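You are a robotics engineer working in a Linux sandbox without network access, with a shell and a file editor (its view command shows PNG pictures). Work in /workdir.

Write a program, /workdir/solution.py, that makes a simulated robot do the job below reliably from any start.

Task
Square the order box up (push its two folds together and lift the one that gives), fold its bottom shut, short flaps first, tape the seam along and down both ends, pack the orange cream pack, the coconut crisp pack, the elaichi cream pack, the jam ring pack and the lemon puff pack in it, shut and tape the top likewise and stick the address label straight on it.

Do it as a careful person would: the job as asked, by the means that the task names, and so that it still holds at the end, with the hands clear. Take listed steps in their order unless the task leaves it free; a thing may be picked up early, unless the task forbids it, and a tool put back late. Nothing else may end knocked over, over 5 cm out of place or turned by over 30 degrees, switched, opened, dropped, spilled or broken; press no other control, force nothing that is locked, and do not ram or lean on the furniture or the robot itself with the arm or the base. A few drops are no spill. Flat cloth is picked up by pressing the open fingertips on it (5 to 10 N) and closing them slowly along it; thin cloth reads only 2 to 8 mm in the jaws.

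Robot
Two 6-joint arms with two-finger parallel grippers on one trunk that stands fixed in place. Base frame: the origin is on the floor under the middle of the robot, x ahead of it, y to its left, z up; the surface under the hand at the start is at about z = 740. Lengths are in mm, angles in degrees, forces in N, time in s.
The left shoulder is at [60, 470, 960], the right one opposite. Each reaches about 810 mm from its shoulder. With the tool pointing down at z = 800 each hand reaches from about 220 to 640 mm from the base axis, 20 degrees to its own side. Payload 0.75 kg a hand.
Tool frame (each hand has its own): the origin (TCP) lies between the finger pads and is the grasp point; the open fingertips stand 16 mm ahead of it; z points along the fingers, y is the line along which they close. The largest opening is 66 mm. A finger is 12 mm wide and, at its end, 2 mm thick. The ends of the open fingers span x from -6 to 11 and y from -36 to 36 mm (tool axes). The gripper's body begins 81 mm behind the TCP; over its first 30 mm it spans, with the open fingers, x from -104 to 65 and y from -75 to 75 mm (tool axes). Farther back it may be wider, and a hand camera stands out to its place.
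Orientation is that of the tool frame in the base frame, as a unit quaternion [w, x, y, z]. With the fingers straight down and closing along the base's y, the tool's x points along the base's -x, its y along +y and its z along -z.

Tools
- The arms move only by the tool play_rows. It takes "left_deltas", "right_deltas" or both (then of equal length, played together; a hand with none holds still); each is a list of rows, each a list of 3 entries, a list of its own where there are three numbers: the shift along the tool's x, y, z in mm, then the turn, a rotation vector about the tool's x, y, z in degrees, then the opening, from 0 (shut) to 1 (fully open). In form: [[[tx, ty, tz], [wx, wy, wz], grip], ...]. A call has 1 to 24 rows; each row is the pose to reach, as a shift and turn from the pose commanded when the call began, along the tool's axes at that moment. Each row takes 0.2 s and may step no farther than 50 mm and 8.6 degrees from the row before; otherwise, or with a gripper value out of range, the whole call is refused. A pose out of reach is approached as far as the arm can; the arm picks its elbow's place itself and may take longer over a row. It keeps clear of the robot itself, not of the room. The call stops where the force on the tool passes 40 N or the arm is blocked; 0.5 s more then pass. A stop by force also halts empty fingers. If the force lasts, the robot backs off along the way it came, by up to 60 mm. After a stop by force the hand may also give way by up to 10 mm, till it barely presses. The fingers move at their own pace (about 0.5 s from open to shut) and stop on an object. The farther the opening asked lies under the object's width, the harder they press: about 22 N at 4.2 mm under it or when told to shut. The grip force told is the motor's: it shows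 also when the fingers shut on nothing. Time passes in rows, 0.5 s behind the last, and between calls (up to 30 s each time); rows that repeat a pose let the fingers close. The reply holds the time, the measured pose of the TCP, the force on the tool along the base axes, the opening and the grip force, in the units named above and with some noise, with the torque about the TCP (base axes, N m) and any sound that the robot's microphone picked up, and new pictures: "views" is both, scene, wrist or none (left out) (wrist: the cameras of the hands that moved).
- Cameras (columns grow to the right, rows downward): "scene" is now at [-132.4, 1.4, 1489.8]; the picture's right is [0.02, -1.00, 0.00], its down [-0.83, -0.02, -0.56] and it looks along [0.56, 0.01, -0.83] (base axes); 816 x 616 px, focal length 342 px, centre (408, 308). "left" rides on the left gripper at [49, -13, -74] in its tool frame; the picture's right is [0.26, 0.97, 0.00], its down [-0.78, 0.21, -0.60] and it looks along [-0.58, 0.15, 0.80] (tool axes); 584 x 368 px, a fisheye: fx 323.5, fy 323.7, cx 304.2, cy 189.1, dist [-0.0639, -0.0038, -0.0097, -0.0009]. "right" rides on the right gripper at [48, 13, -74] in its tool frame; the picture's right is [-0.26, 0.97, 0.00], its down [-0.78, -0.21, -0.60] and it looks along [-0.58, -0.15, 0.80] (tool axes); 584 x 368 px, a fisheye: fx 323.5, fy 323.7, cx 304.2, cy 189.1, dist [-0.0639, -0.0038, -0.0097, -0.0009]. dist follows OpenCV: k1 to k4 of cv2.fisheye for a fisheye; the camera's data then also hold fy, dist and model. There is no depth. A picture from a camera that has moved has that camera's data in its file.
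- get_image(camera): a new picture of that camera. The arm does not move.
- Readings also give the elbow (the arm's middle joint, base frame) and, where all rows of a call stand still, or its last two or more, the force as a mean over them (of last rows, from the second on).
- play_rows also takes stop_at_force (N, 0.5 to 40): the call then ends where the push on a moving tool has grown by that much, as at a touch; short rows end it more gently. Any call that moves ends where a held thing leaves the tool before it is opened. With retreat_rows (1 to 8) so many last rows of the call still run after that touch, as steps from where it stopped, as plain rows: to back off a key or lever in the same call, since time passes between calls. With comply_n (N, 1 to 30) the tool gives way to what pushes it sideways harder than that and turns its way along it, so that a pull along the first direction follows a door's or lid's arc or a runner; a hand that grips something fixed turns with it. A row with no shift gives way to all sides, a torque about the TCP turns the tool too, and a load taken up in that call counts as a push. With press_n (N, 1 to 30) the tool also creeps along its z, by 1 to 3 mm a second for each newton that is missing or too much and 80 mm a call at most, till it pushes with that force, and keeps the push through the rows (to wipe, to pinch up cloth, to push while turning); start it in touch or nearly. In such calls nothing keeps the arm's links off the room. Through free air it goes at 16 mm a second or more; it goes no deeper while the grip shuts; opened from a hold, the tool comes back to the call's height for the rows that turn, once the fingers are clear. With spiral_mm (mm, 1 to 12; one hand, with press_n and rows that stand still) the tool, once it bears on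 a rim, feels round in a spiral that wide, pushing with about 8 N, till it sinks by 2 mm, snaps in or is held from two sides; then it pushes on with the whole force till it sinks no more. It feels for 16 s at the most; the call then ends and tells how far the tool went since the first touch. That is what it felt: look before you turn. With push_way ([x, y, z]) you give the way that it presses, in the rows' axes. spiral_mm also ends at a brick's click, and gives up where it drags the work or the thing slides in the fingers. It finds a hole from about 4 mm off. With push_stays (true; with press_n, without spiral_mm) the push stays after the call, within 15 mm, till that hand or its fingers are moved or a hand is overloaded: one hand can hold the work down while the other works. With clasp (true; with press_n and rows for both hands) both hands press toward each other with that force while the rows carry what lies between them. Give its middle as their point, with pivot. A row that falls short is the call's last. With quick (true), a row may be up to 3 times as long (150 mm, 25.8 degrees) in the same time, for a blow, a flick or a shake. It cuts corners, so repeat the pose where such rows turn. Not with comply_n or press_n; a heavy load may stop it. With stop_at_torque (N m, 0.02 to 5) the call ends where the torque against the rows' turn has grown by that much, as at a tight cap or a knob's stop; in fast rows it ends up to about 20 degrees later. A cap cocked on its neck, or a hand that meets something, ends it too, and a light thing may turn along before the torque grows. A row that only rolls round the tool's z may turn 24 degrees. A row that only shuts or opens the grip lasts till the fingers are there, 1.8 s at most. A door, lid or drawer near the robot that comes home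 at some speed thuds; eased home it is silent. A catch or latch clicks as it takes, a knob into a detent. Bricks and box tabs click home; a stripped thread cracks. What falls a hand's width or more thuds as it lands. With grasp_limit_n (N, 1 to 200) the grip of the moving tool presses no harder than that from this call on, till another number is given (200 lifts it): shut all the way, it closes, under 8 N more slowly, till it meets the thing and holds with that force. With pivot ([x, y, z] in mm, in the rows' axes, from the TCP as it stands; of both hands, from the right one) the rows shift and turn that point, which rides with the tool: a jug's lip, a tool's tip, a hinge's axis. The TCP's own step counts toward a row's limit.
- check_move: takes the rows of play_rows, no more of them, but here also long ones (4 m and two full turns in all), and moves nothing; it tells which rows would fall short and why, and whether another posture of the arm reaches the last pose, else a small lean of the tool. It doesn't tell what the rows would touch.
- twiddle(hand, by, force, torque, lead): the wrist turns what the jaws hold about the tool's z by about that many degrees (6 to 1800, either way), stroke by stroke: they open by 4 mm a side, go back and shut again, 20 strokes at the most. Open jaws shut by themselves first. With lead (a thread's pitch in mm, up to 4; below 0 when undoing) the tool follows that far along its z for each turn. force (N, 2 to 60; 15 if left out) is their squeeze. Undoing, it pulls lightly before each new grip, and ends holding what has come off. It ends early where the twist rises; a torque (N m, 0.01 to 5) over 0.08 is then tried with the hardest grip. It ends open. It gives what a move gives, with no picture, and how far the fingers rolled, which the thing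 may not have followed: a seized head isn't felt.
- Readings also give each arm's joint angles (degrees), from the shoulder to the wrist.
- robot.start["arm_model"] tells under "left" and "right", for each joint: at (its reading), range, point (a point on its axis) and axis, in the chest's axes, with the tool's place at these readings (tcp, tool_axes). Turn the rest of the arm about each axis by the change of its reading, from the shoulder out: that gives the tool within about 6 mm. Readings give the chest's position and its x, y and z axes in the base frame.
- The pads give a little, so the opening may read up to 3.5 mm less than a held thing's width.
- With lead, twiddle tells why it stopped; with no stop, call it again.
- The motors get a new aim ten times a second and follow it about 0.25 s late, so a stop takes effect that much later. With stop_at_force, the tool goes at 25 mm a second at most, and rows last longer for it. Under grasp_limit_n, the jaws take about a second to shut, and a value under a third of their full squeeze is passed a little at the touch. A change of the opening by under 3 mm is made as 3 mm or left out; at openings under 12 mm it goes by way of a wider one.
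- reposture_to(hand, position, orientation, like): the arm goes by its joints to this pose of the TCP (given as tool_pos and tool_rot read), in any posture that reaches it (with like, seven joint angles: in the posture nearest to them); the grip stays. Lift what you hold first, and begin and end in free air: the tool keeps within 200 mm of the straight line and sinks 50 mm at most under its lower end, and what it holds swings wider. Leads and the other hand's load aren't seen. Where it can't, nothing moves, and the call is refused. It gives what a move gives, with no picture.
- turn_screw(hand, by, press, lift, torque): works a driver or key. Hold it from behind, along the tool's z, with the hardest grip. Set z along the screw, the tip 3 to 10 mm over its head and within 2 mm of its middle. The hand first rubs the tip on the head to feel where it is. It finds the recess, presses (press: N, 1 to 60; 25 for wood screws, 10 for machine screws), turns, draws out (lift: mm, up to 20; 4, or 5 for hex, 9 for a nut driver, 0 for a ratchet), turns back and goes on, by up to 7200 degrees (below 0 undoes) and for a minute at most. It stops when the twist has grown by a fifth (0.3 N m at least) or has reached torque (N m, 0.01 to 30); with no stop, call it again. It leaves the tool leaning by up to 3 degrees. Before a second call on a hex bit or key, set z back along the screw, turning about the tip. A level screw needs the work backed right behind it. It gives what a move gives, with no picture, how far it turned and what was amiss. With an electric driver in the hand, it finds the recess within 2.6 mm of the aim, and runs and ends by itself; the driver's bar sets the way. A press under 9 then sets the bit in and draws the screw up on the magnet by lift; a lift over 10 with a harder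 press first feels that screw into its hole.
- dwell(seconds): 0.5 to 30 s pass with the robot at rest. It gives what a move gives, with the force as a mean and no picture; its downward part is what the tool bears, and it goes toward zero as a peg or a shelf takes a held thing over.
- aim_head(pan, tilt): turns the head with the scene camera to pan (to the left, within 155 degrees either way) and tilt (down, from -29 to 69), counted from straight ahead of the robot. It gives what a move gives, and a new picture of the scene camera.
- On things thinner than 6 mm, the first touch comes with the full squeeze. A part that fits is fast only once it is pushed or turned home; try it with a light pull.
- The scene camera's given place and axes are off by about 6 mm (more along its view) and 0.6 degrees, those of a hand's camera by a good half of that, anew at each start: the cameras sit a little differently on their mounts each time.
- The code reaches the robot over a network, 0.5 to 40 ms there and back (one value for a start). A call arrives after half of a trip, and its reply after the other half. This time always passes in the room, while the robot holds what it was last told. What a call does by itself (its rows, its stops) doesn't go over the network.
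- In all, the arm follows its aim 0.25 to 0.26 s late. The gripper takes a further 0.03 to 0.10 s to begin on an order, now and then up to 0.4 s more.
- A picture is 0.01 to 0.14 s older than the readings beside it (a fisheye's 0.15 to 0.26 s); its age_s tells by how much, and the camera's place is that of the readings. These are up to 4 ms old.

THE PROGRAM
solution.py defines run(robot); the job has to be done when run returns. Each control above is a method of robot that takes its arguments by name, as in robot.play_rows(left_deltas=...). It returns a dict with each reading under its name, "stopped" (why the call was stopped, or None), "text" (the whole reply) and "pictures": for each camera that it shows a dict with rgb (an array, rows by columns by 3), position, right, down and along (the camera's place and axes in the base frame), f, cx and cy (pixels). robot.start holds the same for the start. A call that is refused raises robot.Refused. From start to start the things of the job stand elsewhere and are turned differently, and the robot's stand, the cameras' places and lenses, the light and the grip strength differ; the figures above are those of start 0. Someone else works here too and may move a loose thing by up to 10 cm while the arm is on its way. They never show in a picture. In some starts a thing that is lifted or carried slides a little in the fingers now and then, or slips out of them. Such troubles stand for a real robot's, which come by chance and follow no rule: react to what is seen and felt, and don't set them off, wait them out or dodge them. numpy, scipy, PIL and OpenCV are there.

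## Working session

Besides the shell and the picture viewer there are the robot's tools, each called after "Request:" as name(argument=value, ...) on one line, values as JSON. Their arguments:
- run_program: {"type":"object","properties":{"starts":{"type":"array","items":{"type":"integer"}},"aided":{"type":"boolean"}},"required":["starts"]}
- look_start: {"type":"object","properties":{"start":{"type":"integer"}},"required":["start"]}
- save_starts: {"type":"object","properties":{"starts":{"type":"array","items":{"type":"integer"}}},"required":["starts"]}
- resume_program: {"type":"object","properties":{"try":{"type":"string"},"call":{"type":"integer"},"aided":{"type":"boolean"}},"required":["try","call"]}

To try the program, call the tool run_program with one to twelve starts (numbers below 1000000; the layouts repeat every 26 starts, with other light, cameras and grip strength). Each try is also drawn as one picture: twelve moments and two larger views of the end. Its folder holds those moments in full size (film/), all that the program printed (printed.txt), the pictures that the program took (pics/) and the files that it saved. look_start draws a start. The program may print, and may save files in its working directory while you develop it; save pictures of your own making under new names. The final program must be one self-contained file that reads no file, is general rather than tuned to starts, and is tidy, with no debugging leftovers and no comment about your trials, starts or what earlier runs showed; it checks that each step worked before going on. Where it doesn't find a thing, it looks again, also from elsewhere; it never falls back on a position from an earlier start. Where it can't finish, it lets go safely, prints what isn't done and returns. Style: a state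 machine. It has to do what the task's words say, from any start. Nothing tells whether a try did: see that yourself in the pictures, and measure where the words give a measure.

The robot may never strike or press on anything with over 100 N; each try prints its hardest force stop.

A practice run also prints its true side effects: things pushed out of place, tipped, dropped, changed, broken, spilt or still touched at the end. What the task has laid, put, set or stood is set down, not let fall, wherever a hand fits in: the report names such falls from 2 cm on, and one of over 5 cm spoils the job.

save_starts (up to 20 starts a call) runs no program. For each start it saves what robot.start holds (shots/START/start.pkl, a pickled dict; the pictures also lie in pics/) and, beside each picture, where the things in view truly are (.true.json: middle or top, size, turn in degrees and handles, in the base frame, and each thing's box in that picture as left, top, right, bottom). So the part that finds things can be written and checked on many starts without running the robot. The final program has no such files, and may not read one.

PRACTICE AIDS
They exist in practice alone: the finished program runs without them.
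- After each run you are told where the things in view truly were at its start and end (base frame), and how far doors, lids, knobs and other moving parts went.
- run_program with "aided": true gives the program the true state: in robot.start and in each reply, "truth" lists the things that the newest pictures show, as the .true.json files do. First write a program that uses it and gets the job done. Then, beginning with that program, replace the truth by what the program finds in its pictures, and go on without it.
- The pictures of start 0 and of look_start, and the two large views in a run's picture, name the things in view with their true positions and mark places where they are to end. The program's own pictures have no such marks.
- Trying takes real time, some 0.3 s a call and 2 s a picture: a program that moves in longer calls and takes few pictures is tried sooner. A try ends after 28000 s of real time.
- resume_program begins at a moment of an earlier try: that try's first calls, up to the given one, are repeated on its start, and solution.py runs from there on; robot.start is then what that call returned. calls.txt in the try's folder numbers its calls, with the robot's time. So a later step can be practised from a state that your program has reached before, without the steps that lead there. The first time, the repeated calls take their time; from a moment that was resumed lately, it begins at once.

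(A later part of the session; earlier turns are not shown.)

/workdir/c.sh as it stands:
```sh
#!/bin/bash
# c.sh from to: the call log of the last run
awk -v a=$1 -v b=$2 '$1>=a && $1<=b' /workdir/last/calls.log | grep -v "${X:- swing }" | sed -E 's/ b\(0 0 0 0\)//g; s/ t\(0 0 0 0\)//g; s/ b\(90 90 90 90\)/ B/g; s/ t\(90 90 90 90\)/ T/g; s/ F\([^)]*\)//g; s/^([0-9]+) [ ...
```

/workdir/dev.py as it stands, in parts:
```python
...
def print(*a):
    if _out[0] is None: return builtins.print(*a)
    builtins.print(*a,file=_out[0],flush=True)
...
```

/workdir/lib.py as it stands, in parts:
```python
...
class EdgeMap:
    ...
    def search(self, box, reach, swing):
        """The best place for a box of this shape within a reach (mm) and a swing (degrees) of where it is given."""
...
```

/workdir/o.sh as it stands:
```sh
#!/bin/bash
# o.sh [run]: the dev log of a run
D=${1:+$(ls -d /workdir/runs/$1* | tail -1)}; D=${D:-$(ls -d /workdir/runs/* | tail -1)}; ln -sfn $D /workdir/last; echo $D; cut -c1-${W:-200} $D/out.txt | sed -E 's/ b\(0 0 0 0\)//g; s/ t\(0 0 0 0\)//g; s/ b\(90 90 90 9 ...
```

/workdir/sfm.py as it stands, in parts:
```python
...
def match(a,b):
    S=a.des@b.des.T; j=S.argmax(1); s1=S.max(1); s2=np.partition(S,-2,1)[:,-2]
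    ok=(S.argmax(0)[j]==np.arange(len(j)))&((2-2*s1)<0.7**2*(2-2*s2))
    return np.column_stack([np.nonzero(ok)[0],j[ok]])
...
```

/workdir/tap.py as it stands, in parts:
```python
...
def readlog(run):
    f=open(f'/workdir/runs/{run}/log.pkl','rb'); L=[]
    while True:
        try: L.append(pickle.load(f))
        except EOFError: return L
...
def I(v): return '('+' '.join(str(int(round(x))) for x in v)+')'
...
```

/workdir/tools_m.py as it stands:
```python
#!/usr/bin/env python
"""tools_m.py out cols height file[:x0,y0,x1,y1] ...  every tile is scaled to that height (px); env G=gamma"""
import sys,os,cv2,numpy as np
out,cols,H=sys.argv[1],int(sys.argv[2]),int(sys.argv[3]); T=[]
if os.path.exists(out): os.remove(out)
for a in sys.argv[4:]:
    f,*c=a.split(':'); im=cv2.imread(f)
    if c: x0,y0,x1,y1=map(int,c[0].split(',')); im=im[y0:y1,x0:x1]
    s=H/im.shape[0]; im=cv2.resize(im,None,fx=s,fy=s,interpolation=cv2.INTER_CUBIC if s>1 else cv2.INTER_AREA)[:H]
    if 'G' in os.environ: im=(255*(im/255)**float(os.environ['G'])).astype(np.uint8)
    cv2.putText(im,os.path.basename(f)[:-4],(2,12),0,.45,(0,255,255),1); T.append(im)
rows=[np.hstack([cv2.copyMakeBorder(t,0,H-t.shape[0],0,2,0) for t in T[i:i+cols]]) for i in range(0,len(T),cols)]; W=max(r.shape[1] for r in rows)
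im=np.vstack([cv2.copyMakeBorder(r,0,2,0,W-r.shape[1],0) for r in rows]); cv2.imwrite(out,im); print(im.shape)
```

```bash
cd /workdir; ./o.sh 087_start2 >/dev/null; X=zzz ./c.sh 400 440 | cut -c1-200; grep -A12 "== 389" last/out.txt | cut -c1-200; ls last; cat last/printed.txt | tail -5
```

```text
400 seek:1293 look scene
401 take_gun:1444 R(256 -520 1097) lag(-1 -1 -1) push(0 1 3) o50   [387.2 -107.3 yaw143.6 r180 s92 B t(0 0 1 0)]
402 take_gun:1447 swing R(433 -496 996) q(-13 -3 108 18 65 -40)  
403 take_gun:1447 swing R(546 -506 849) q(-11 23 107 36 31 -65)  
404 glide:344 swing R(544 -504 806) q(-11 28 108 45 26 -75)  
406 confirm:1339 look right
407 glide:344 swing R(547 -507 782) q(-11 32 107 49 23 -80)  
408 glide:344 swing R(547 -507 764) q(-11 35 107 54 22 -85)  
409 glide:344 swing R(548 -507 763) q(-11 35 107 56 21 -87)  
410 glide:344 swing R(546 -508 758) q(-11 35 107 54 21 -86)  
411 glide:344 swing R(547 -508 756) q(-11 36 107 56 21 -88)  
412 take_gun:1457 R(547 -508 756) lag(0 0 0) push(-2 0 2) o22   [387.4 -107.3 yaw143.6 r180 s92 B t(0 0 1 0)]
413 glide:344 swing R(544 -507 784) q(-12 32 108 49 24 -79)  
414 glide:344 swing R(547 -511 818) q(-12 27 107 40 27 -70)  
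416 seek:1293 look scene
417 turn_gun:1533 swing R(546 -454 865) q(-4 26 94 21 50 -47)  
418 turn_gun:1533 swing R(531 -451 926) q(2 25 80 0 75 -23)  
419 turn_gun:1533 swing R(529 -451 923) q(2 25 81 0 74 28)  
420 turn_gun:1533 swing R(529 -449 924) q(2 25 81 0 74 78)  
421 turn_gun:1533 swing R(531 -451 927) q(2 25 80 0 74 129)  
422 turn_gun:1533 swing R(588 -305 1085) q(6 22 64 34 71 136) stopped (right hand): the held thing left the tool; the commanded pose is now the measured {'stopped (right hand)': 'the held thing left t
423 rest:1278 swing R(495 -397 1105) q(0 5 80 23 80 86)  
424 rest:1278 swing R(382 -470 1109) q(-7 -12 95 11 89 36)  
425 rest:1278 swing R(257 -519 1098) q(-14 -29 110 0 99 -14)  
427 seek:1293 look scene
429 seek:1293 look scene
430 rest:1278 swing R(257 -519 1099) q(-14 -29 110 0 99 -14)  
432 seek:1297 look scene
433 seek:1303 swing R(334 -397 1064) q(3 -26 118 17 72 4)  
434 seek:1303 swing R(352 -274 1054) q(21 -24 126 35 44 23)  
436 seek:1304 look right
437 rest:1278 swing R(335 -396 1066) q(4 -26 118 18 72 4)  
438 rest:1278 swing R(258 -519 1099) q(-13 -29 110 0 99 -14)  
439 withdraw:1268 R(256 -519 1101) lag(-1 0 3) push(2 -1 -6) o14   [387.1 -107.6 yaw143.8 r180 s92 B t(0 0 1 0)]
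440 rest:1278 swing R(257 -519 1098) q(-14 -29 110 0 99 -14)  
== 389 tape_seam try1 t=634 real=518 [385.9 -107.0 yaw143.9 r180 s90 b(90 90 90 90) t(0 0 0 0)]
    391 see_box [381.4 -106.6 yaw143.9 r180 s90 b(90 90 90 90) t(0 0 0 0)] c0.17 T[385.9 -107.0 yaw143.9 r180 s90 b(90 90 90 90) t(0 0 0 0)]
    400 see_gun (589 -465 768) 25.5 T?
      406 fit tape (587 -470 768) 26 share 0.39 off (-4 -4 0)
    416 see_box [381.2 -106.6 yaw143.5 r180 s90 b(90 90 90 90) t(0 0 0 0)] c0.13 T[387.3 -107.2 yaw143.6 r180 s92 b(90 90 90 90) t(0 0 1 0)]
    416 gun_sag 2 T(34 5 2 3)tw-1
  !! at tape_seam:1801/turn_gun:1533/travel:639/swing:332
  !! 422 tape_seam: the right arm was stopped on its way
== 422 tape_seam try2 t=672 real=549 [387.2 -107.6 yaw143.8 r180 s92 b(90 90 90 90) t(0 0 1 0)]
    427 see_box [381.2 -106.6 yaw144.0 r180 s90 b(90 90 90 90) t(0 0 0 0)] c0.14 T[387.2 -107.6 yaw143.8 r180 s92 b(90 90 90 90) t(0 0 1 0)]
  !! at tape_seam:1797/take_gun:1443/see_gun:1328/seek:1307
  !! 438 tape_seam: the tape gun is not to be seen
== 440 tape_seam try3 t=691 real=566 [387.1 -107.6 yaw143.8 r180 s92 b(90 90 90 90) t(0 0 1 0)]
calls.log
calls.txt
film
film.png
log.pkl
out.txt
p
pics
printed.txt
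snap
solution.py
tape_seam: the tape gun is not to be seen
tape_seam: the tape gun is not to be seen
tape_seam: the tape gun is not to be seen
tape_seam: the tape gun is not to be seen
Not done: tape its bottom, pack the orange cream pack, pack the coconut crisp pack, pack the elaichi cream pack, pack the jam ring pack, pack the lemon puff pack, shut its top, tape its top, stick the label on, put the tape gun back
```

```bash
cd /workdir; python - <<'E'
import sys; sys.path.insert(0,'/workdir')
from tap import *
import glob,os
for d in sorted(glob.glob('runs/08[2-7]_start*')):
    try: L=readlog(os.path.basename(d))
    except Exception as e: continue
    ev=[(e['n'],e['name'],round(e['r'].get('time',0)),e['r']['stopped'][:70]) for e in L if e['r'].get('stopped') and 'left the tool' in e['r']['stopped']]
    print(d,len(L),ev)
E
```

```text
runs/082_start0 367 [(315, 'reposture_to', 509, 'stopped (right hand): the held thing left the tool; the commanded pose')]
runs/082_start19 391 []
runs/082_start2 318 [(270, 'reposture_to', 461, 'stopped (right hand): the held thing left the tool; the commanded pose')]
runs/082_start3 942 []
runs/082_start7 985 []
runs/083_start2 154 [(151, 'reposture_to', 163, 'stopped (right hand): the held thing left the tool; the commanded pose')]
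runs/083_start28 326 [(323, 'reposture_to', 382, 'stopped (right hand): the held thing left the tool; the commanded pose')]
runs/084_start2 314 [(311, 'reposture_to', 353, 'stopped (right hand): the held thing left the tool; the commanded pose')]
runs/085_start0 312 []
runs/085_start1 1125 []
runs/085_start19 250 []
runs/085_start2 902 [(467, 'reposture_to', 723, 'stopped (right hand): the held thing left the tool; the commanded pose')]
runs/085_start4 273 []
runs/085_start5 226 []
runs/086_start0 443 []
runs/086_start19 965 []
runs/086_start2 1620 [(1282, 'reposture_to', 1935, 'stopped (right hand): the held thing left the tool; the commanded pose'), (1514, 'reposture_to', 2232, 'stopped (right hand): the held thing left the tool; the commanded pose')]
runs/086_start4 378 [(290, 'reposture_to', 486, 'stopped (right hand): the held thing left the tool; the commanded pose')]
runs/086_start5 620 [(569, 'reposture_to', 866, 'stopped (left hand): the held thing left the tool; the commanded pose ')]
runs/086_start6 944 []
runs/087_start0 484 [(289, 'reposture_to', 494, 'stopped (right hand): the held thing left the tool; the commanded pose')]
runs/087_start2 495 [(422, 'reposture_to', 672, 'stopped (right hand): the held thing left the tool; the commanded pose')]
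runs/087_start5 813 [(572, 'play_rows', 881, 'stopped in row 3 (left hand): the held thing left the tool; the comman')]
runs/087_start6 466 [(394, 'play_rows', 657, 'stopped in row 3 (left hand): the held thing left the tool; the comman')]
runs/087_start8 903 []
runs/087_start9 904 []
```

```bash
cd /workdir; ./tools_m.py tmp/m.png 2 500 runs/087_start2/p/427_scene.png runs/086_start4/p/$(ls runs/086_start4/p | grep scene.png | awk -F_ '$1>291' | head -1) runs/087_start0/p/$(ls runs/087_start0/p | grep scene.png | awk -F_ '$1>290' | head -1) runs/082_start0/p/$(ls runs/082_start0/p | grep scene.png | awk -F_ '$1>316' | head -1)
```

```text
(1004, 1328, 3)
```

View /workdir/tmp/m.png

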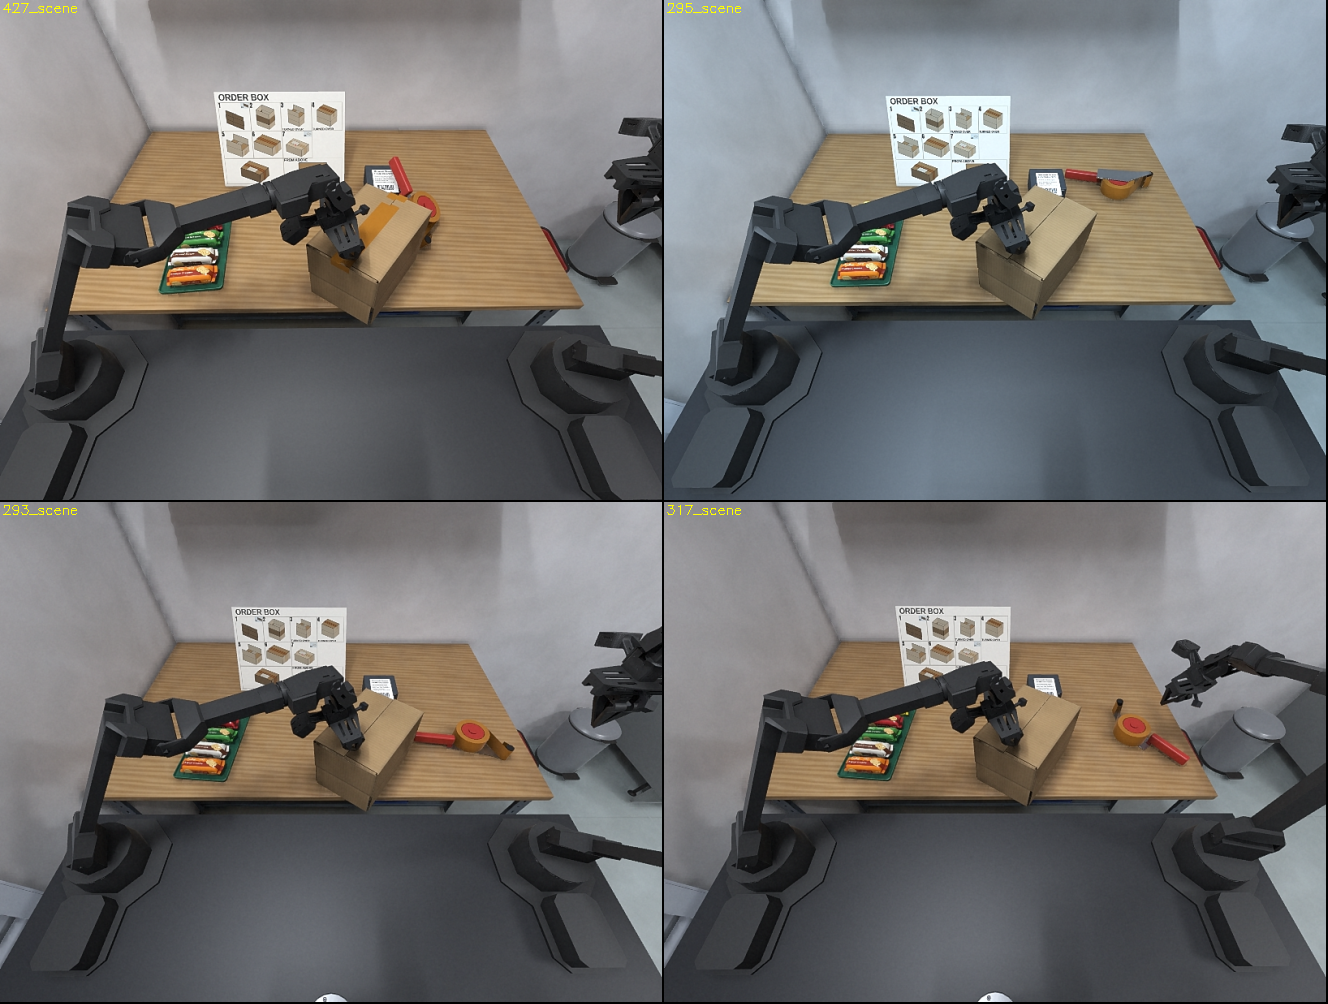

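```bash
cd /workdir; for r in 087_start0 087_start2; do echo $r; sed -n '/tape_seam try0/,/check_tape try0/p' runs/$r/out.txt | sed -E 's/ b\([0-9 -]*\)//g; s/ t\([0-9 -]*\)//g; s/ F\([^)]*\)//g; s/ r180 s9[0-9]//g' | cut -c1-190; done
```

```text
087_start0
== 263 tape_seam try0 t=464 real=402 [387.5 -110.8 yaw143.9]
    265 see_box [388.3 -108.9 yaw144.3] c0.17 T[387.2 -110.8 yaw143.8]
    267 see_gun (587 -472 768) 23.8 T?
      273 fit tape (590 -467 768) 25 share 0.41 off (4 3 0)
    284 see_box [388.3 -109.1 yaw144.3] c0.16 T[387.3 -111.2 yaw144.0]
    284 gun_sag 9 T(34 -5 -1 -4)tw0
  !! at tape_seam:1801/turn_gun:1533/travel:639/swing:332
  !! 289 tape_seam: the right arm was stopped on its way
== 289 tape_seam try1 t=494 real=427 [387.5 -111.1 yaw144.1]
    293 see_box [389.2 -109.3 yaw144.2] c0.16 T[387.5 -111.3 yaw144.1]
    295 see_gun (499 -446 768) -93.2 T?
      302 fit tape (496 -446 768) -97 share 0.18 off (1 -3 0)
    314 see_box [388.9 -109.3 yaw144.2] c0.14 T[387.9 -111.6 yaw144.0]
    314 gun_sag 7 T(34 -1 -2 -1)tw-3
    323 roll_tape (-172, 34, -15) rips 0  R(602 -250 1150) lag(0 1 -4) push(-1 -1 2) o22 TR(-169 -11 27) box(388 -112 144)
    325 see_gun_in_hand seat[35.   0.   0.  -1.2] T(36 4 3 2)tw-1 (-171 -9 31) TR(-169 -11 28) box(388 -112 144)
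    333 roll_tape (-152, 34, -10) rips 2  R(573 -232 1161) lag(2 -3 -1) push(0 0 0) o22 TR(-167 -13 22) box(387 -112 144)
    334 roll_tape (-116, 34, -10) rips 0  R(543 -211 1159) lag(0 -3 -2) push(1 1 1) o22 TR(-128 -11 20) box(387 -112 144)
    336 see_roller seat[37.6  0.   0.  -1.2] aside 3 T(40 9 2 5)tw3 (-120 -8 33) TR(-128 -13 20) box(387 -112 144)
    346 roll_tape (np.float64(-57.0), 36, -10) rips 2  R(502 -189 1163) lag(18 -20 -5) push(-3 2 1) o24 TR(-135 -6 15) box(375 -108 142)
    347 roll_tape (-50, 36, -10) rips 0  R(500 -188 1161) lag(22 -26 -7) push(-3 3 2) o24 TR(-135 -4 13) box(375 -108 142)
    356 roll_tape (-55, 34, 24) rips 0  R(398 -105 1163) lag(-4 2 -5) push(-2 -1 4) o22 TR(-132 25 22) box(372 -25 140)
    358 see_roller seat[41.   0.   0.  -1.2] aside 36 T(46 14 1 6)tw1 (-86 -1 30) TR(-129 25 20) box(372 -25 140)
    370 roll_tape (126, 36, 50) rips 0 SNAP R(192 50 1125) lag(-4 3 -7) push(-1 -1 3) o21 TR(8 22 33) box(345 -18 125)
    372 roll_tape (-55, 34, 24) rips 0  R(404 -98 1169) lag(-3 5 1) push(-2 -2 1) o21 TR(-157 -36 26) box(347 -17 125)
    374 see_roller seat[40.   0.   0.  -1.2] aside 36 T(49 17 2 8)tw3 (-100 5 38) TR(-157 -35 26) box(347 -17 125)
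    386 roll_tape (126, 36, 50) rips 0  R(209 81 1125) lag(2 -3 -6) push(-2 1 4) o20 TR(17 21 18) box(344 -15 122)
    387 roll_tape (124, 36, 50) rips 0  R(209 80 1125) lag(1 -3 -6) push(-2 1 4) o20 TR(17 23 17) box(344 -15 122)
    388 roll_tape (172, 28, 60) rips 0  R(167 116 1119) lag(7 -1 5) push(-2 -2 -1) o19 TR(68 19 18) box(344 -14 122)
    393 roll_tape (180, 0, 58) rips 0  R(153 127 1082) lag(6 -3 6) push(-1 1 -1) o20 TR(62 -5 12) box(331 -25 126)
    394 roll_tape (172, 28, 60) rips 0  R(161 119 1114) lag(-4 4 -5) push(0 -1 2) o20 TR(78 2 11) box(331 -25 125)
    399 roll_tape (180, 0, 58) rips 0  R(152 127 1084) lag(4 -2 6) push(-1 1 -1) o20 TR(61 -5 12) box(328 -27 125)
    401 roll_tape (208, 70, 45) rips 0  R(192 94 1196) lag(-3 3 -5) push(-1 -2 3) o19 TR(114 18 48) box(328 -26 125)
== 401 check_tape try0 t=657 real=552 [328.2 -26.1 yaw124.9 r180 s88]
087_start2
== 262 tape_seam try0 t=467 real=396 [387.1 -108.5 yaw143.9]
    264 see_box [381.4 -107.2 yaw143.8] c0.17 T[387.1 -108.5 yaw143.9]
    266 see_gun (579 -462 768) 24.0 T?
      272 fit tape (577 -467 768) 24 share 0.38 off (-4 -4 0)
    282 see_box [381.2 -107.6 yaw143.7] c0.16 T[386.7 -108.8 yaw143.7]
    282 gun_sag 2 T(34 5 2 3)tw-1
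    289 roll_tape (-172, 34, -15) rips 0  R(592 -250 1150) lag(-2 1 -4) push(-1 -1 2) o22 TR(-162 -5 33) box(386 -109 144)
    291 see_gun_in_hand seat[33.   0.   0.  -3.4] T(34 -1 -1 -3)tw-1 (-171 -4 31) TR(-161 -4 34) box(386 -109 144)
    299 roll_tape (-152, 34, -10) rips 3  R(563 -233 1163) lag(3 -1 1) push(-1 -1 0) o22 TR(-165 -16 28) box(384 -110 144)
    300 roll_tape (-116, 34, -10) rips 0  R(533 -212 1156) lag(-1 -3 -5) push(1 1 2) o22 TR(-129 -13 21) box(384 -110 144)
    302 see_roller seat[33.6  0.   0.  -3.4] aside -3 T(39 5 -1 -1)tw5 (-116 -1 31) TR(-129 -14 21) box(384 -110 144)
    312 roll_tape (np.float64(-63.0), 36, -10) rips 4  R(485 -178 1167) lag(-1 0 3) push(1 0 0) o21 TR(-65 -6 30) box(383 -110 144)
    313 roll_tape (-50, 36, -10) rips 0  R(478 -173 1159) lag(-1 -2 -4) push(0 1 1) o21 TR(-56 -2 21) box(383 -110 144)
    322 roll_tape (-55, 34, 24) rips 0  R(387 -105 1161) lag(-5 3 -7) push(-3 -3 5) o21 TR(-57 1 24) box(386 -109 144)
    324 see_roller seat[31.4  0.   0.  -3.4] aside 9 T(36 8 0 0)tw3 (-57 8 29) TR(-57 0 24) box(386 -109 144)
    337 roll_tape (126, 36, 50) rips 8 SNAP R(177 49 1126) lag(-7 2 -7) push(0 0 2) o21 TR(123 -5 32) box(386 -109 144)
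    338 roll_tape (124, 36, 50) rips 0  R(179 46 1123) lag(-7 0 -9) push(1 1 3) o21 TR(119 -3 29) box(386 -109 144)
    339 roll_tape (172, 28, 60) rips 0  R(123 91 1096) lag(-2 4 -4) push(-1 -3 2) o21 TR(166 -10 29) box(386 -109 144)
    344 roll_tape (180, 0, 58) rips 1  R(118 92 1070) lag(-7 2 -9) push(0 0 3) o20 TR(184 13 -14) box(388 -107 144)
    346 roll_tape (208, 70, 45) rips 0 SNAP R(121 89 1170) lag(-8 2 -6) push(0 0 3) o20 TR(217 15 55) box(388 -107 144)
== 346 check_tape try0 t=583 real=484 [387.6 -107.0 yaw143.7]
```

```bash
cd /workdir; ./o.sh 087_start0 >/dev/null; ./c.sh 323 347 | sed -E 's/\{.heard.: (.*)\}/\1/' | cut -c1-170; ./o.sh 087_start2 >/dev/null; ./c.sh 300 345 | sed -E 's/\{.heard.: (.*)\}/\1/'| cut -c1-170
```

```text
323 roll_tape:1554 R(602 -250 1150) lag(0 1 -4) push(-1 -1 2) o22   TR(-169 -11 27) box(388 -112 144)
325 see_gun_in_hand:1490 look scene
326 roll_tape:1554 R(601 -254 1149) lag(1 -5 -3) push(1 1 1) o22   TR(-174 3 25) box(388 -112 144)
327 roll_tape:1554 R(600 -252 1078) lag(0 0 -1) push(-1 0 1) o22   TR(-170 -2 -46) box(388 -112 144)
328 roll_tape:1554 R(576 -235 1076) lag(-4 3 -2) push(-2 1 1) o22  'rip' TR(-142 1 -48) box(388 -112 144)
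329 roll_tape:1554 R(552 -217 1077) lag(-13 13 1) push(-5 3 1) o24   TR(-142 -7 -58) box(386 -112 144)
330 roll_tape:1554 R(551 -215 1096) lag(-14 13 0) push(-4 2 2) o24   TR(-143 -6 -41) box(386 -112 144)
331 roll_tape:1554 R(551 -214 1127) lag(-14 13 1) push(-4 2 2) o24  'rip' TR(-142 -6 -9) box(386 -112 144)
332 roll_tape:1554 R(585 -241 1126) lag(-2 -3 -2) push(2 2 0) o22   TR(-168 -18 -8) box(387 -112 144)
333 roll_tape:1554 R(573 -232 1161) lag(2 -3 -1) push(0 0 0) o22   TR(-167 -13 22) box(387 -112 144)
334 roll_tape:1554 R(543 -211 1159) lag(0 -3 -2) push(1 1 1) o22   TR(-128 -11 20) box(387 -112 144)
336 see_roller:1497 look scene
337 roll_tape:1554 R(539 -212 1159) lag(2 -3 0) push(0 1 0) o22   TR(-127 -2 18) box(387 -112 144)
338 roll_tape:1554 R(539 -214 1151) lag(7 -4 6) push(-2 0 -2) o22   TR(-132 -2 10) box(387 -112 144)
339 roll_tape:1554 R(538 -217 1138) lag(7 -17 -5) push(-1 1 -4) o22   TR(-145 8 -4) box(383 -109 144)
340 roll_tape:1554 R(538 -218 1131) lag(6 -18 -7) push(0 2 -4) o22   TR(-144 10 -11) box(383 -109 144)
341 roll_tape:1554 R(538 -218 1125) lag(6 -18 -8) push(0 2 -3) o22   TR(-144 10 -17) box(383 -109 144)
342 roll_tape:1554 R(538 -218 1121) lag(6 -18 -7) push(0 2 -4) o22   TR(-142 8 -20) box(383 -109 144)
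343 roll_tape:1554 R(525 -208 1107) lag(16 -31 -22) push(-2 2 2) o22   TR(-143 7 -39) box(383 -109 144)
344 roll_tape:1554 R(506 -196 1107) lag(24 -39 -23) push(-5 3 3) o24  'rip' TR(-145 8 -40) box(381 -111 143)
345 roll_tape:1554 R(506 -193 1138) lag(25 -28 -7) push(-5 2 3) o24  'rip' TR(-144 -3 -10) box(377 -110 142)
346 roll_tape:1554 R(502 -189 1163) lag(18 -20 -5) push(-3 2 1) o24   TR(-135 -6 15) box(375 -108 142)
347 roll_tape:1554 R(500 -188 1161) lag(22 -26 -7) push(-3 3 2) o24   TR(-135 -4 13) box(375 -108 142)
300 roll_tape:1554 R(533 -212 1156) lag(-1 -3 -5) push(1 1 2) o22   TR(-129 -13 21) box(384 -110 144)
302 see_roller:1497 look scene
303 roll_tape:1554 R(531 -213 1154) lag(-4 -1 -3) push(2 2 1) o22   TR(-127 -8 19) box(384 -110 144)
304 roll_tape:1554 R(533 -214 1148) lag(1 1 5) push(-1 0 -2) o22   TR(-127 -10 14) box(385 -110 144)
305 roll_tape:1554 R(531 -219 1140) lag(6 -13 -3) push(-2 0 -5) o22  'rip' TR(-138 -3 4) box(386 -110 144)
306 roll_tape:1554 R(531 -220 1137) lag(7 -16 -4) push(-1 2 -6) o22   TR(-141 -2 -1) box(386 -110 144)
307 roll_tape:1554 R(531 -221 1129) lag(5 -18 -7) push(0 2 -4) o22   TR(-142 0 -8) box(385 -110 144)
308 roll_tape:1554 R(532 -220 1123) lag(6 -17 -8) push(-1 1 -4) o22   TR(-141 0 -14) box(385 -110 144)
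309 roll_tape:1554 R(519 -214 1107) lag(17 -34 -23) push(-3 4 1) o22  'rip' TR(-143 2 -34) box(385 -110 144)
310 roll_tape:1554 R(501 -201 1107) lag(27 -42 -24) push(-6 3 3) o24   TR(-143 0 -37) box(383 -110 144)
311 roll_tape:1554 R(502 -198 1139) lag(28 -30 -6) push(-5 4 1) o24  'rip' TR(-142 -9 -4) box(383 -110 144)
312 roll_tape:1554 R(485 -178 1167) lag(-1 0 3) push(1 0 0) o21  'rip' TR(-65 -6 30) box(383 -110 144)
313 roll_tape:1554 R(478 -173 1159) lag(-1 -2 -4) push(0 1 1) o21   TR(-56 -2 21) box(383 -110 144)
314 lift_off:395 L(308 -56 972) lag(2 0 -7) push(-2 4 5) o48   TR(-56 0 21) box(385 -109 143)
315 tape_seam:1807 L(370 4 984) lag(1 1 1) push(0 0 0) o7   TR(-54 2 22) box(385 -109 144)
316 tape_seam:1808 L(368 4 952) lag(0 1 -6) push(-2 2 -14) o7   TR(-54 0 22) box(386 -109 144)
322 roll_tape:1554 R(387 -105 1161) lag(-5 3 -7) push(-3 -3 5) o21   TR(-57 1 24) box(386 -109 144)
324 see_roller:1497 look scene
325 roll_tape:1554 R(393 -109 1158) lag(-5 3 -6) push(-2 -2 4) o21   TR(-66 -8 21) box(386 -109 144)
326 roll_tape:1554 R(394 -110 1148) lag(-1 3 -1) push(-3 -3 2) o21   TR(-69 -8 12) box(386 -109 144)
327 roll_tape:1554 R(392 -110 1146) lag(1 0 1) push(-2 -2 -8) o21  'snap, rip' TR(-74 -6 12) box(386 -109 144)
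328 roll_tape:1554 R(353 -78 1142) lag(4 -4 -3) push(-4 -2 -5) o22  'rip' TR(-34 -8 11) box(386 -109 144)
329 roll_tape:1554 R(349 -75 1139) lag(4 -1 -2) push(-3 -3 -7) o22   TR(-33 -9 11) box(386 -109 144)
330 roll_tape:1554 R(312 -48 1137) lag(7 -4 0) push(-3 -1 -7) o22  'rip' TR(7 -8 11) box(386 -109 144)
331 roll_tape:1554 R(239 7 1120) lag(2 -2 -4) push(-2 -1 -5) o22  'rip, rip' TR(66 -8 11) box(386 -109 144)
332 roll_tape:1554 R(233 9 1115) lag(0 0 -3) push(0 -1 -8) o22   TR(66 -8 12) box(386 -109 144)
333 roll_tape:1554 R(233 9 1114) lag(2 0 -1) push(0 -1 -9) o22  'rip' TR(66 -8 11) box(386 -109 144)
334 roll_tape:1554 R(177 52 1093) lag(0 -1 -5) push(-1 0 -6) o23  'rip, rip' TR(114 -10 10) box(386 -109 144)
335 roll_tape:1554 R(172 52 1087) lag(-1 -1 -4) push(1 0 -8) o23   TR(114 -10 10) box(386 -109 144)
336 roll_tape:1554 R(176 51 1111) lag(-3 3 -1) push(-1 -2 2) o21   TR(122 -9 18) box(386 -109 144)
337 roll_tape:1554 R(177 49 1126) lag(-7 2 -7) push(0 0 2) o21   TR(123 -5 32) box(386 -109 144)
338 roll_tape:1554 R(179 46 1123) lag(-7 0 -9) push(1 1 3) o21   TR(119 -3 29) box(386 -109 144)
339 roll_tape:1554 R(123 91 1096) lag(-2 4 -4) push(-1 -3 2) o21   TR(166 -10 29) box(386 -109 144)
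340 roll_tape:1554 R(119 93 1046) lag(0 0 -6) push(-1 -1 2) o21   TR(156 -8 -2) box(386 -109 144)
341 roll_tape:1554 R(130 89 1042) lag(-2 2 -5) push(6 -7 2) o20  'rip' TR(150 8 -15) box(387 -107 144)
342 roll_tape:1554 R(123 93 1026) lag(1 6 20) push(7 -9 -6) o20   TR(151 7 -16) box(388 -107 144)
343 roll_tape:1554 R(119 93 1036) lag(-5 3 -10) push(-1 -1 3) o20   TR(180 12 -45) box(388 -107 144)
344 roll_tape:1554 R(118 92 1070) lag(-7 2 -9) push(0 0 3) o20   TR(184 13 -14) box(388 -107 144)
345 roll_tape:1554 R(115 96 1124) lag(-8 6 -7) push(0 -2 2) o20   TR(219 12 14) box(388 -107 144)
```

```bash
cd /workdir; for d in runs/08[5-7]_start*; do echo -n "$(basename $d): "; grep -A1 "roll_tape (-116, 34" $d/out.txt | grep see_roller | sed -E 's/.*seat\[ *([0-9.]+) .*aside (-?[0-9]+) T(\([^)]*\)tw-?[0-9]+) (\([^)]*\)) TR(\([^)]*\)).*/s\1 a\2 \3 \4 \5;/' | head -3 | tr '\n' ' '; echo; done
```

```text
085_start0: 
085_start1: s29.8 a30 (31 -2 4 1)tw1 (-148 7 32) (-125 5 32); s29.1 a18 (31 -1 3 1)tw1 (-135 16 32) (-119 13 31); s26.1 a0 (29 -1 3 1)tw-3 (-115 10 38) (-107 5 40); 
085_start19: 
085_start2: s34.8 a12 (38 1 0 -1)tw5 (-129 -6 31) (-130 -13 25); s33. a0 (34 -1 -1 -3)tw-0 (-115 0 33) (-109 -1 35); s33.1 a-12 (35 5 -1 -4)tw0 (-105 3 31) (-111 1 26); 
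085_start4: 
085_start5: 
086_start0: 
086_start19: s33.4 a15 (36 6 3 3)tw5 (-132 -2 31) (-135 -9 19); s30.5 a9 (34 6 3 2)tw5 (-126 9 33) (-133 3 20); 
086_start2: s33.6 a-3 (38 6 -1 -2)tw5 (-113 1 32) (-124 -11 20); s32.4 a-9 (34 1 -1 -2)tw-0 (-108 5 31) (-107 2 30); s35.9 a-9 (37 3 -1 -7)tw-0 (-108 5 31) (-108 3 30); 
086_start4: 
086_start5: s33.5 a21 (36 4 3 4)tw5 (-137 -2 31) (-133 -6 21); 
086_start6: s33. a-3 (37 8 -2 2)tw5 (-114 0 31) (-126 -10 17); s32. a-9 (34 5 -2 1)tw-1 (-109 5 32) (-108 2 29); s32.3 a-9 (34 4 -2 2)tw0 (-106 3 31) (-110 1 26); 
087_start0: s37.6 a3 (40 9 2 5)tw3 (-120 -8 33) (-128 -13 20); 
087_start2: s33.6 a-3 (39 5 -1 -1)tw5 (-116 -1 31) (-129 -14 21); 
087_start5: s33.2 a12 (36 4 3 4)tw4 (-129 0 31) (-131 -6 21); 
087_start6: s35.6 a9 (39 6 -2 2)tw5 (-125 -9 32) (-128 -17 20); 
087_start8: s34. a3 (37 3 2 5)tw5 (-120 -3 33) (-127 -11 24); s32.3 a-9 (34 0 2 4)tw-1 (-110 5 31) (-111 5 31); s33.2 a-3 (35 -2 2 4)tw-1 (-115 2 31) (-111 2 33); 
087_start9: s36.6 a12 (38 4 -2 2)tw5 (-130 -11 31) (-132 -14 21); s33.8 a3 (34 -2 -1 2)tw-1 (-119 2 31) (-112 1 34); s33.1 a3 (34 -1 -1 2)tw-1 (-121 0 31) (-113 1 34); 
```

```bash
cd /workdir; python - <<'E'
import sys; sys.path.insert(0,'/workdir')
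from tap import *
import glob,os,re
for d in sorted(glob.glob('runs/08[2-7]_start*')):
    try: L=readlog(os.path.basename(d))
    except Exception as e: continue
    where={int(l.split()[0]):l.split()[1] for l in open(d+'/calls.log') if l.split()[0].isdigit()}
    ff=[e['r']['right_finger_force'] for e in L if 'right_finger_force' in e['r'] and 19<e['r']['right_opening']<25 and e['r']['right_finger_force']>10]
    out=[]
    for i,e in enumerate(L):
        if e['r'].get('stopped') and 'left the tool' in e['r']['stopped']:
            h='left' if 'left hand' in e['r']['stopped'] else 'right'
            j=i-1
            while L[j]['r'].get(h+'_finger_force',99)>8: j-=1
            out.append((e['n'],where.get(e['n']),'dt',round(e['r']['time']-L[j+1]['r'].get('time',0),1),[round(x['r'][h+'_opening'],1) for x in L[max(j+1,i-5):i+1] if h+'_opening' in x['r']],I(e['r'][h+'_tool_pos'])))
    print(os.path.basename(d),'F',round(np.median(ff),1) if ff else None,*out)
E
```

```text
082_start0 F 22.0 (315, 'withdraw:1265', 'dt', 5.8, [21.8, 21.8, 21.8, 21.8, 0.0], '(472 -488 942)')
082_start19 F 25.0
082_start2 F 22.1 (270, 'tape_seam:1732', 'dt', 7.4, [21.8, 21.8, 21.8, 21.8, 0.0], '(621 -406 1024)')
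082_start3 F 31.0
082_start7 F 33.0
083_start2 F 22.0 (151, 'put_gun:1483', 'dt', 38.6, [22.0, 22.2, 22.2, 22.2, 21.8, 0.0], '(550 -504 911)')
083_start28 F 19.3 (323, 'put_gun:1483', 'dt', 41.2, [22.6, 22.6, 22.6, 22.6, 22.2, 9.4], '(554 -478 1012)')
084_start2 F 17.6 (311, 'turn_gun:1502', 'dt', 7.1, [22.0, 21.8, 21.8, 21.8, 21.8, 4.0], '(532 -447 931)')
085_start0 F 22.0
085_start1 F 33.0
085_start19 F 25.0
085_start2 F 22.0 (467, 'check_tape:1799/put_gun_aside:1516/put_gun:1499/turn_gun:1526', 'dt', 85.8, [21.8, 21.5, 21.5, 21.5, 21.5, 0.0], '(535 -447 935)')
085_start4 F 33.0
085_start5 F 24.1
086_start0 F 22.2
086_start19 F 25.0
086_start2 F 22.0 (1282, 'tape_seam:1794/turn_gun:1529', 'dt', 7.1, [21.8, 21.8, 21.8, 21.8, 0.0], '(538 -445 935)') (1514, 'tape_seam:1794/turn_gun:1529', 'dt', 6.8, [21.8, 21.8, 21.8, 21.8, 0.0], '(544 -446 916)')
086_start4 F 32.9 (290, 'tape_seam:1794/turn_gun:1529', 'dt', 12.3, [21.6, 21.6, 21.6, 21.6, 21.6, 0.0], '(566 -362 1012)')
086_start5 F 24.0 (569, 'withdraw:1270/rest:1274', 'dt', 7.7, [46.3, 46.3, 46.3, 46.3, 39.6], '(405 456 1072)')
086_start6 F 26.0
087_start0 F 22.0 (289, 'tape_seam:1801/turn_gun:1533', 'dt', 11.1, [21.8, 21.8, 21.8, 21.8, 0.0], '(527 -454 921)')
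087_start2 F 22.0 (422, 'tape_seam:1801/turn_gun:1533', 'dt', 12.5, [21.8, 21.8, 21.8, 21.8, 21.8, 0.0], '(590 -306 1093)')
087_start5 F 24.0 (572, None, 'dt', 14.8, [46.3, 46.3, 46.3, 46.3, 39.6], '(388 17 957)')
087_start6 F 26.0 (394, None, 'dt', 0.0, [52.1], '(479 95 935)')
087_start8 F 33.0
087_start9 F 33.0
```

```bash
cd /workdir; ./o.sh 087_start5 >/dev/null; X=zzz ./c.sh 556 582 | cut -c1-150; python - <<'E'
import sys; sys.path.insert(0,'/workdir')
from tap import *
L=readlog('087_start5')
for n in (568,571,572,573,581):
    e=[e for e in L if e['n']==n][0]
    print(n,[(t['name'][:6],I(t.get('centre') or t.get('middle')),t.get('yaw'),t.get('tilt')) for t in e['r'].get('truth',[]) if 'pack' in t['name']],e['r'].get('heard'))
E
./tools_m.py tmp/m.png 2 500 last/p/581_scene.png:250,200,500,420 runs/086_start5/p/$(ls runs/086_start5/p | grep scene.png | awk -F_ '$1>570' | head -1):150,200,450,420
```

```text
556 take_pack:1887 look left
557 take_pack:1892 L(505 383 832) lag(0 0 0) push(0 0 0) o57   [380.4 34.8 yaw91.4 r0 s92 B]
559 confirm:1339 look left
560 take_pack:1894 L(506 383 789) lag(1 0 -1) push(-2 1 2) o57   [380.4 34.8 yaw91.4 r0 s92 B]
561 take_pack:1895 L(506 383 789) lag(1 0 -1) push(-2 1 3) o47   [380.4 34.8 yaw91.4 r0 s92 B]
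562 take_pack:1902 L(505 384 819) lag(-1 1 -1) push(-1 0 2) o47   [380.4 34.8 yaw91.4 r0 s92 B]
563 take_pack:1903 L(506 383 1006) lag(0 0 1) push(0 0 0) o47   [380.3 34.8 yaw91.4 r0 s92 B t(0 0 1 0)]
565 seek:1293 look scene
566 approach:1349 swing L(501 313 1011) q(-16 19 74 -8 83 39)  
567 approach:1349 swing L(486 238 1027) q(-31 20 70 5 83 -11)  
568 approach:1349 swing L(457 161 1052) q(-45 21 65 17 83 -61)  
569 approach:1349 swing L(385 28 1008) q(-60 33 54 18 83 -61)  
571 approach:1350 look scene
573 pack:1868 swing L(390 14 959) q(-60 37 57 18 77 -64)  
573 pack:1868 L(390 14 959) lag(0 0 0) push(0 0 0) o40   [380.5 34.9 yaw91.5 r0 s92 B t(0 0 1 0)]
574 lift_off:395 L(382 15 1023) lag(0 1 1) push(1 -1 0) o40   [380.5 34.9 yaw91.5 r0 s92 B t(0 0 1 0)]
575 rest:1278 swing L(449 239 1087) q(-36 14 67 12 92 -36)  
576 rest:1278 swing L(386 427 1114) q(-11 -7 88 6 96 -11)  
577 rest:1278 swing L(257 519 1099) q(14 -29 110 0 99 14)  
578 withdraw:1268 R(256 -519 1096) lag(-1 0 -2) push(1 0 4) o66   [379.3 37.0 yaw90.7 r0 s90 B]
579 rest:1278 swing R(258 -519 1098) q(-14 -29 110 0 99 -14)  
581 seek:1293 look scene
582 rest:1278 swing R(258 -519 1099) q(-14 -29 110 0 99 -14)  
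568 [('orange', '(393 -66 769)', 1.0, 0), ('coconu', '(392 -10 769)', 2.0, 0), ('elaich', '(388 53 766)', 1.0, 0), ('jam ri', '(460 159 1022)', 16.0, 1), ('lemon ', '(567 375 766)', -85.0, 0)] None
571 [('orange', '(393 -66 769)', 1.0, 0), ('coconu', '(392 -10 769)', 2.0, 0), ('elaich', '(388 53 766)', 1.0, 0), ('jam ri', '(392 28 977)', 2.0, 1), ('lemon ', '(567 375 766)', -85.0, 0)] None
572 [('orange', '(393 -67 769)', 1.0, 0), ('coconu', '(389 -20 769)', 1.0, 0), ('elaich', '(386 60 766)', 1.0, 0), ('jam ri', '(389 22 799)', 1.0, 0), ('lemon ', '(567 375 766)', -85.0, 0)] thud
573 [('orange', '(393 -67 769)', 1.0, 0), ('coconu', '(389 -20 769)', 1.0, 0), ('elaich', '(386 60 766)', 1.0, 0), ('jam ri', '(389 22 799)', 1.0, 0), ('lemon ', '(567 375 766)', -85.0, 0)] None
581 [('orange', '(393 -67 769)', 1.0, 0), ('coconu', '(389 -20 769)', 1.0, 0), ('elaich', '(386 60 766)', 1.0, 0), ('jam ri', '(389 22 799)', 1.0, 0), ('lemon ', '(567 375 766)', -85.0, 0)] None
(502, 1254, 3)
```

View /workdir/tmp/m.png

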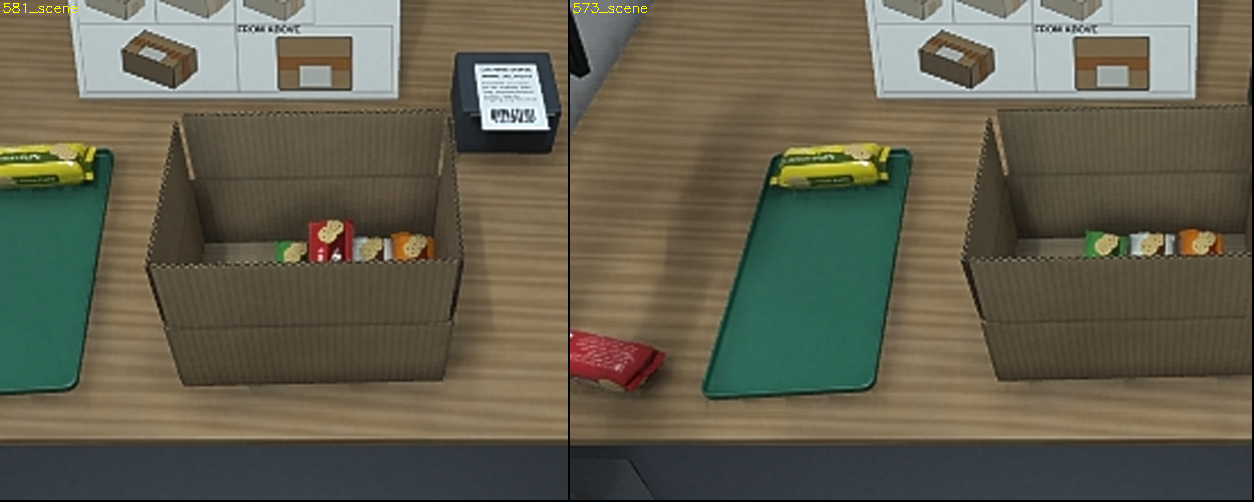

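```bash
cd /workdir; python - <<'E'
import re,glob,numpy as np
rows=[]
for f in sorted(glob.glob('runs/08[5-7]_start*/calls.log')):
    for l in open(f):
        m=re.search(r'roll_tape:\d+ R\([^)]*\) lag\(([^)]*)\) push\(([^)]*)\).*TR\(([^)]*)\)',l)
        if m:
            lag,push,tr=[np.array(x.split(),float) for x in m.groups()]
            if push[2]<=-4 and abs(tr[0])<140: rows.append((np.hypot(*lag[:2]),*lag,*tr,f[5:16],l.split()[0]))
h=np.array([r[0] for r in rows]); print(len(h),np.percentile(h,[50,90,95,98]))
for r in sorted(rows)[-22:]: print(round(r[0]),*[int(x) for x in r[1:7]],*r[7:])
E
ls runs/085_start1/p | tail -4; ./tools_m.py tmp/m.png 2 450 runs/085_start1/p/$(ls runs/085_start1/p | grep scene.png | sort -n | tail -1):150,130,750,420 runs/082_start7/p/$(ls runs/082_start7/p | grep scene.png | sort -n| tail -1):150,130,750,420
```

```text
228 [ 3.60555128 11.03780187 28.7975952  39.44616585]
12 12 1 20 57 1 19 087_start0/ 389
14 6 -13 -3 -138 -3 4 087_start2/ 305
15 13 -8 -2 -64 8 11 087_start0/ 367
16 12 -10 -6 -65 8 8 087_start0/ 383
16 16 -4 31 29 -22 11 087_start0/ 391
18 16 -8 26 46 -12 9 087_start0/ 398
20 14 -14 0 -120 21 8 087_start0/ 366
21 19 -8 32 24 -20 11 087_start0/ 397
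22 20 -10 29 44 -12 11 087_start0/ 392
28 18 -21 1 -126 5 12 086_start2/ 1163
29 24 -17 -3 -28 8 19 087_start0/ 384
39 33 -20 24 107 -11 11 087_start8/ 341
39 33 -20 25 112 -5 10 087_start8/ 545
39 28 -27 1 -125 4 11 086_start2/ 1164
39 34 -20 24 109 -8 12 087_start9/ 852
39 34 -20 24 109 -6 11 087_start9/ 544
39 34 -20 25 110 -7 11 087_start8/ 443
39 34 -20 27 107 -8 12 087_start9/ 750
40 34 -21 25 109 -7 10 087_start9/ 442
40 34 -21 26 102 -10 11 087_start9/ 341
40 35 -20 25 110 -7 12 087_start8/ 749
42 36 -21 26 108 -9 10 087_start8/ 851
968_scene.pkl
968_scene.png
980_scene.pkl
980_scene.png
(452, 1866, 3)
```

View /workdir/tmp/m.png

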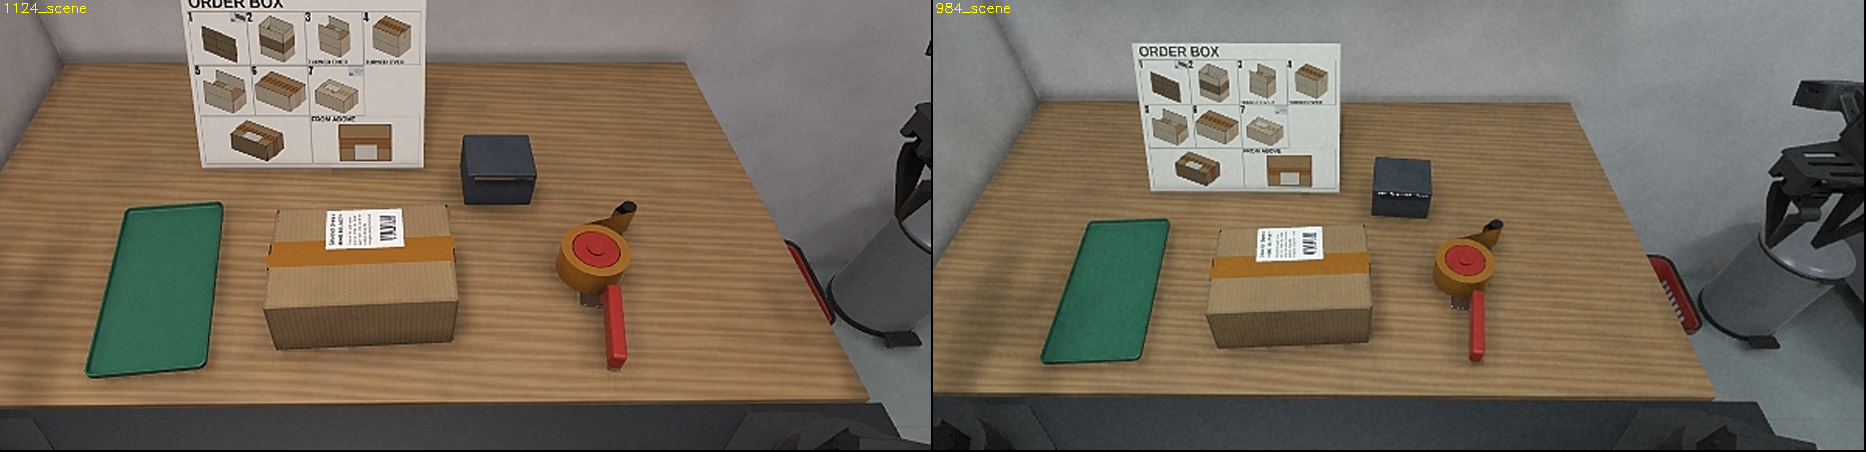

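```bash
cd /workdir; python - <<'E'
import sys; sys.path.insert(0,'/workdir')
from tap import *
import re,glob,os
for d in sorted(glob.glob('runs/08[2-7]_start*')):
    L=readlog(os.path.basename(d)); ff=[e['r']['right_finger_force'] for e in L if 'right_finger_force' in e['r'] and 19<e['r']['right_opening']<25 and e['r']['right_finger_force']>10]
    calls={int(l.split()[0]):l for l in open(d+'/calls.log') if l.split()[0].isdigit()}
    out=[]
    for l in open(d+'/out.txt'):
        m=re.match(r'\s*(\d+) roll_tape \(172, 28, 60\)',l)
        if m:
            n=int(m[1]); t=[]
            for k in range(n,n+4):
                x=re.search(r'TR\(([^)]*)\)',calls.get(k,'')); 
                if x: v=x[1].split(); t.append(f'{v[0]}/{v[2]}')
            out.append(' '.join(t))
    if out: print(os.path.basename(d),round(np.median(ff)),' | '.join(out[:4]))
E
for r in 082_start3 085_start1 086_start6 087_start5; do grep -h -A1 "^def down_last_end" /dev/null; done; git log 2>/dev/null | head -3
```

```text
087_start0 22 68/18 57/19 43/15 29/11 | 78/11 68/11 37/14 24/11
087_start2 22 166/29 156/-2 150/-15 151/-16
087_start5 24 180/26 170/-7 149/-10 149/-12
087_start6 26 178/18 167/-14 148/-26 150/-52
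087_start8 33 174/30 166/-1 113/11 107/11 | 181/24 174/5 122/14 110/11 | 182/26 175/13 123/23 112/10 | 177/28 170/-4 149/-2 150/-14
087_start9 33 167/31 162/-1 107/12 102/11 | 181/27 174/4 123/14 109/10 | 181/26 174/12 121/19 109/11 | 181/26 172/-7 149/-10 150/-13
```

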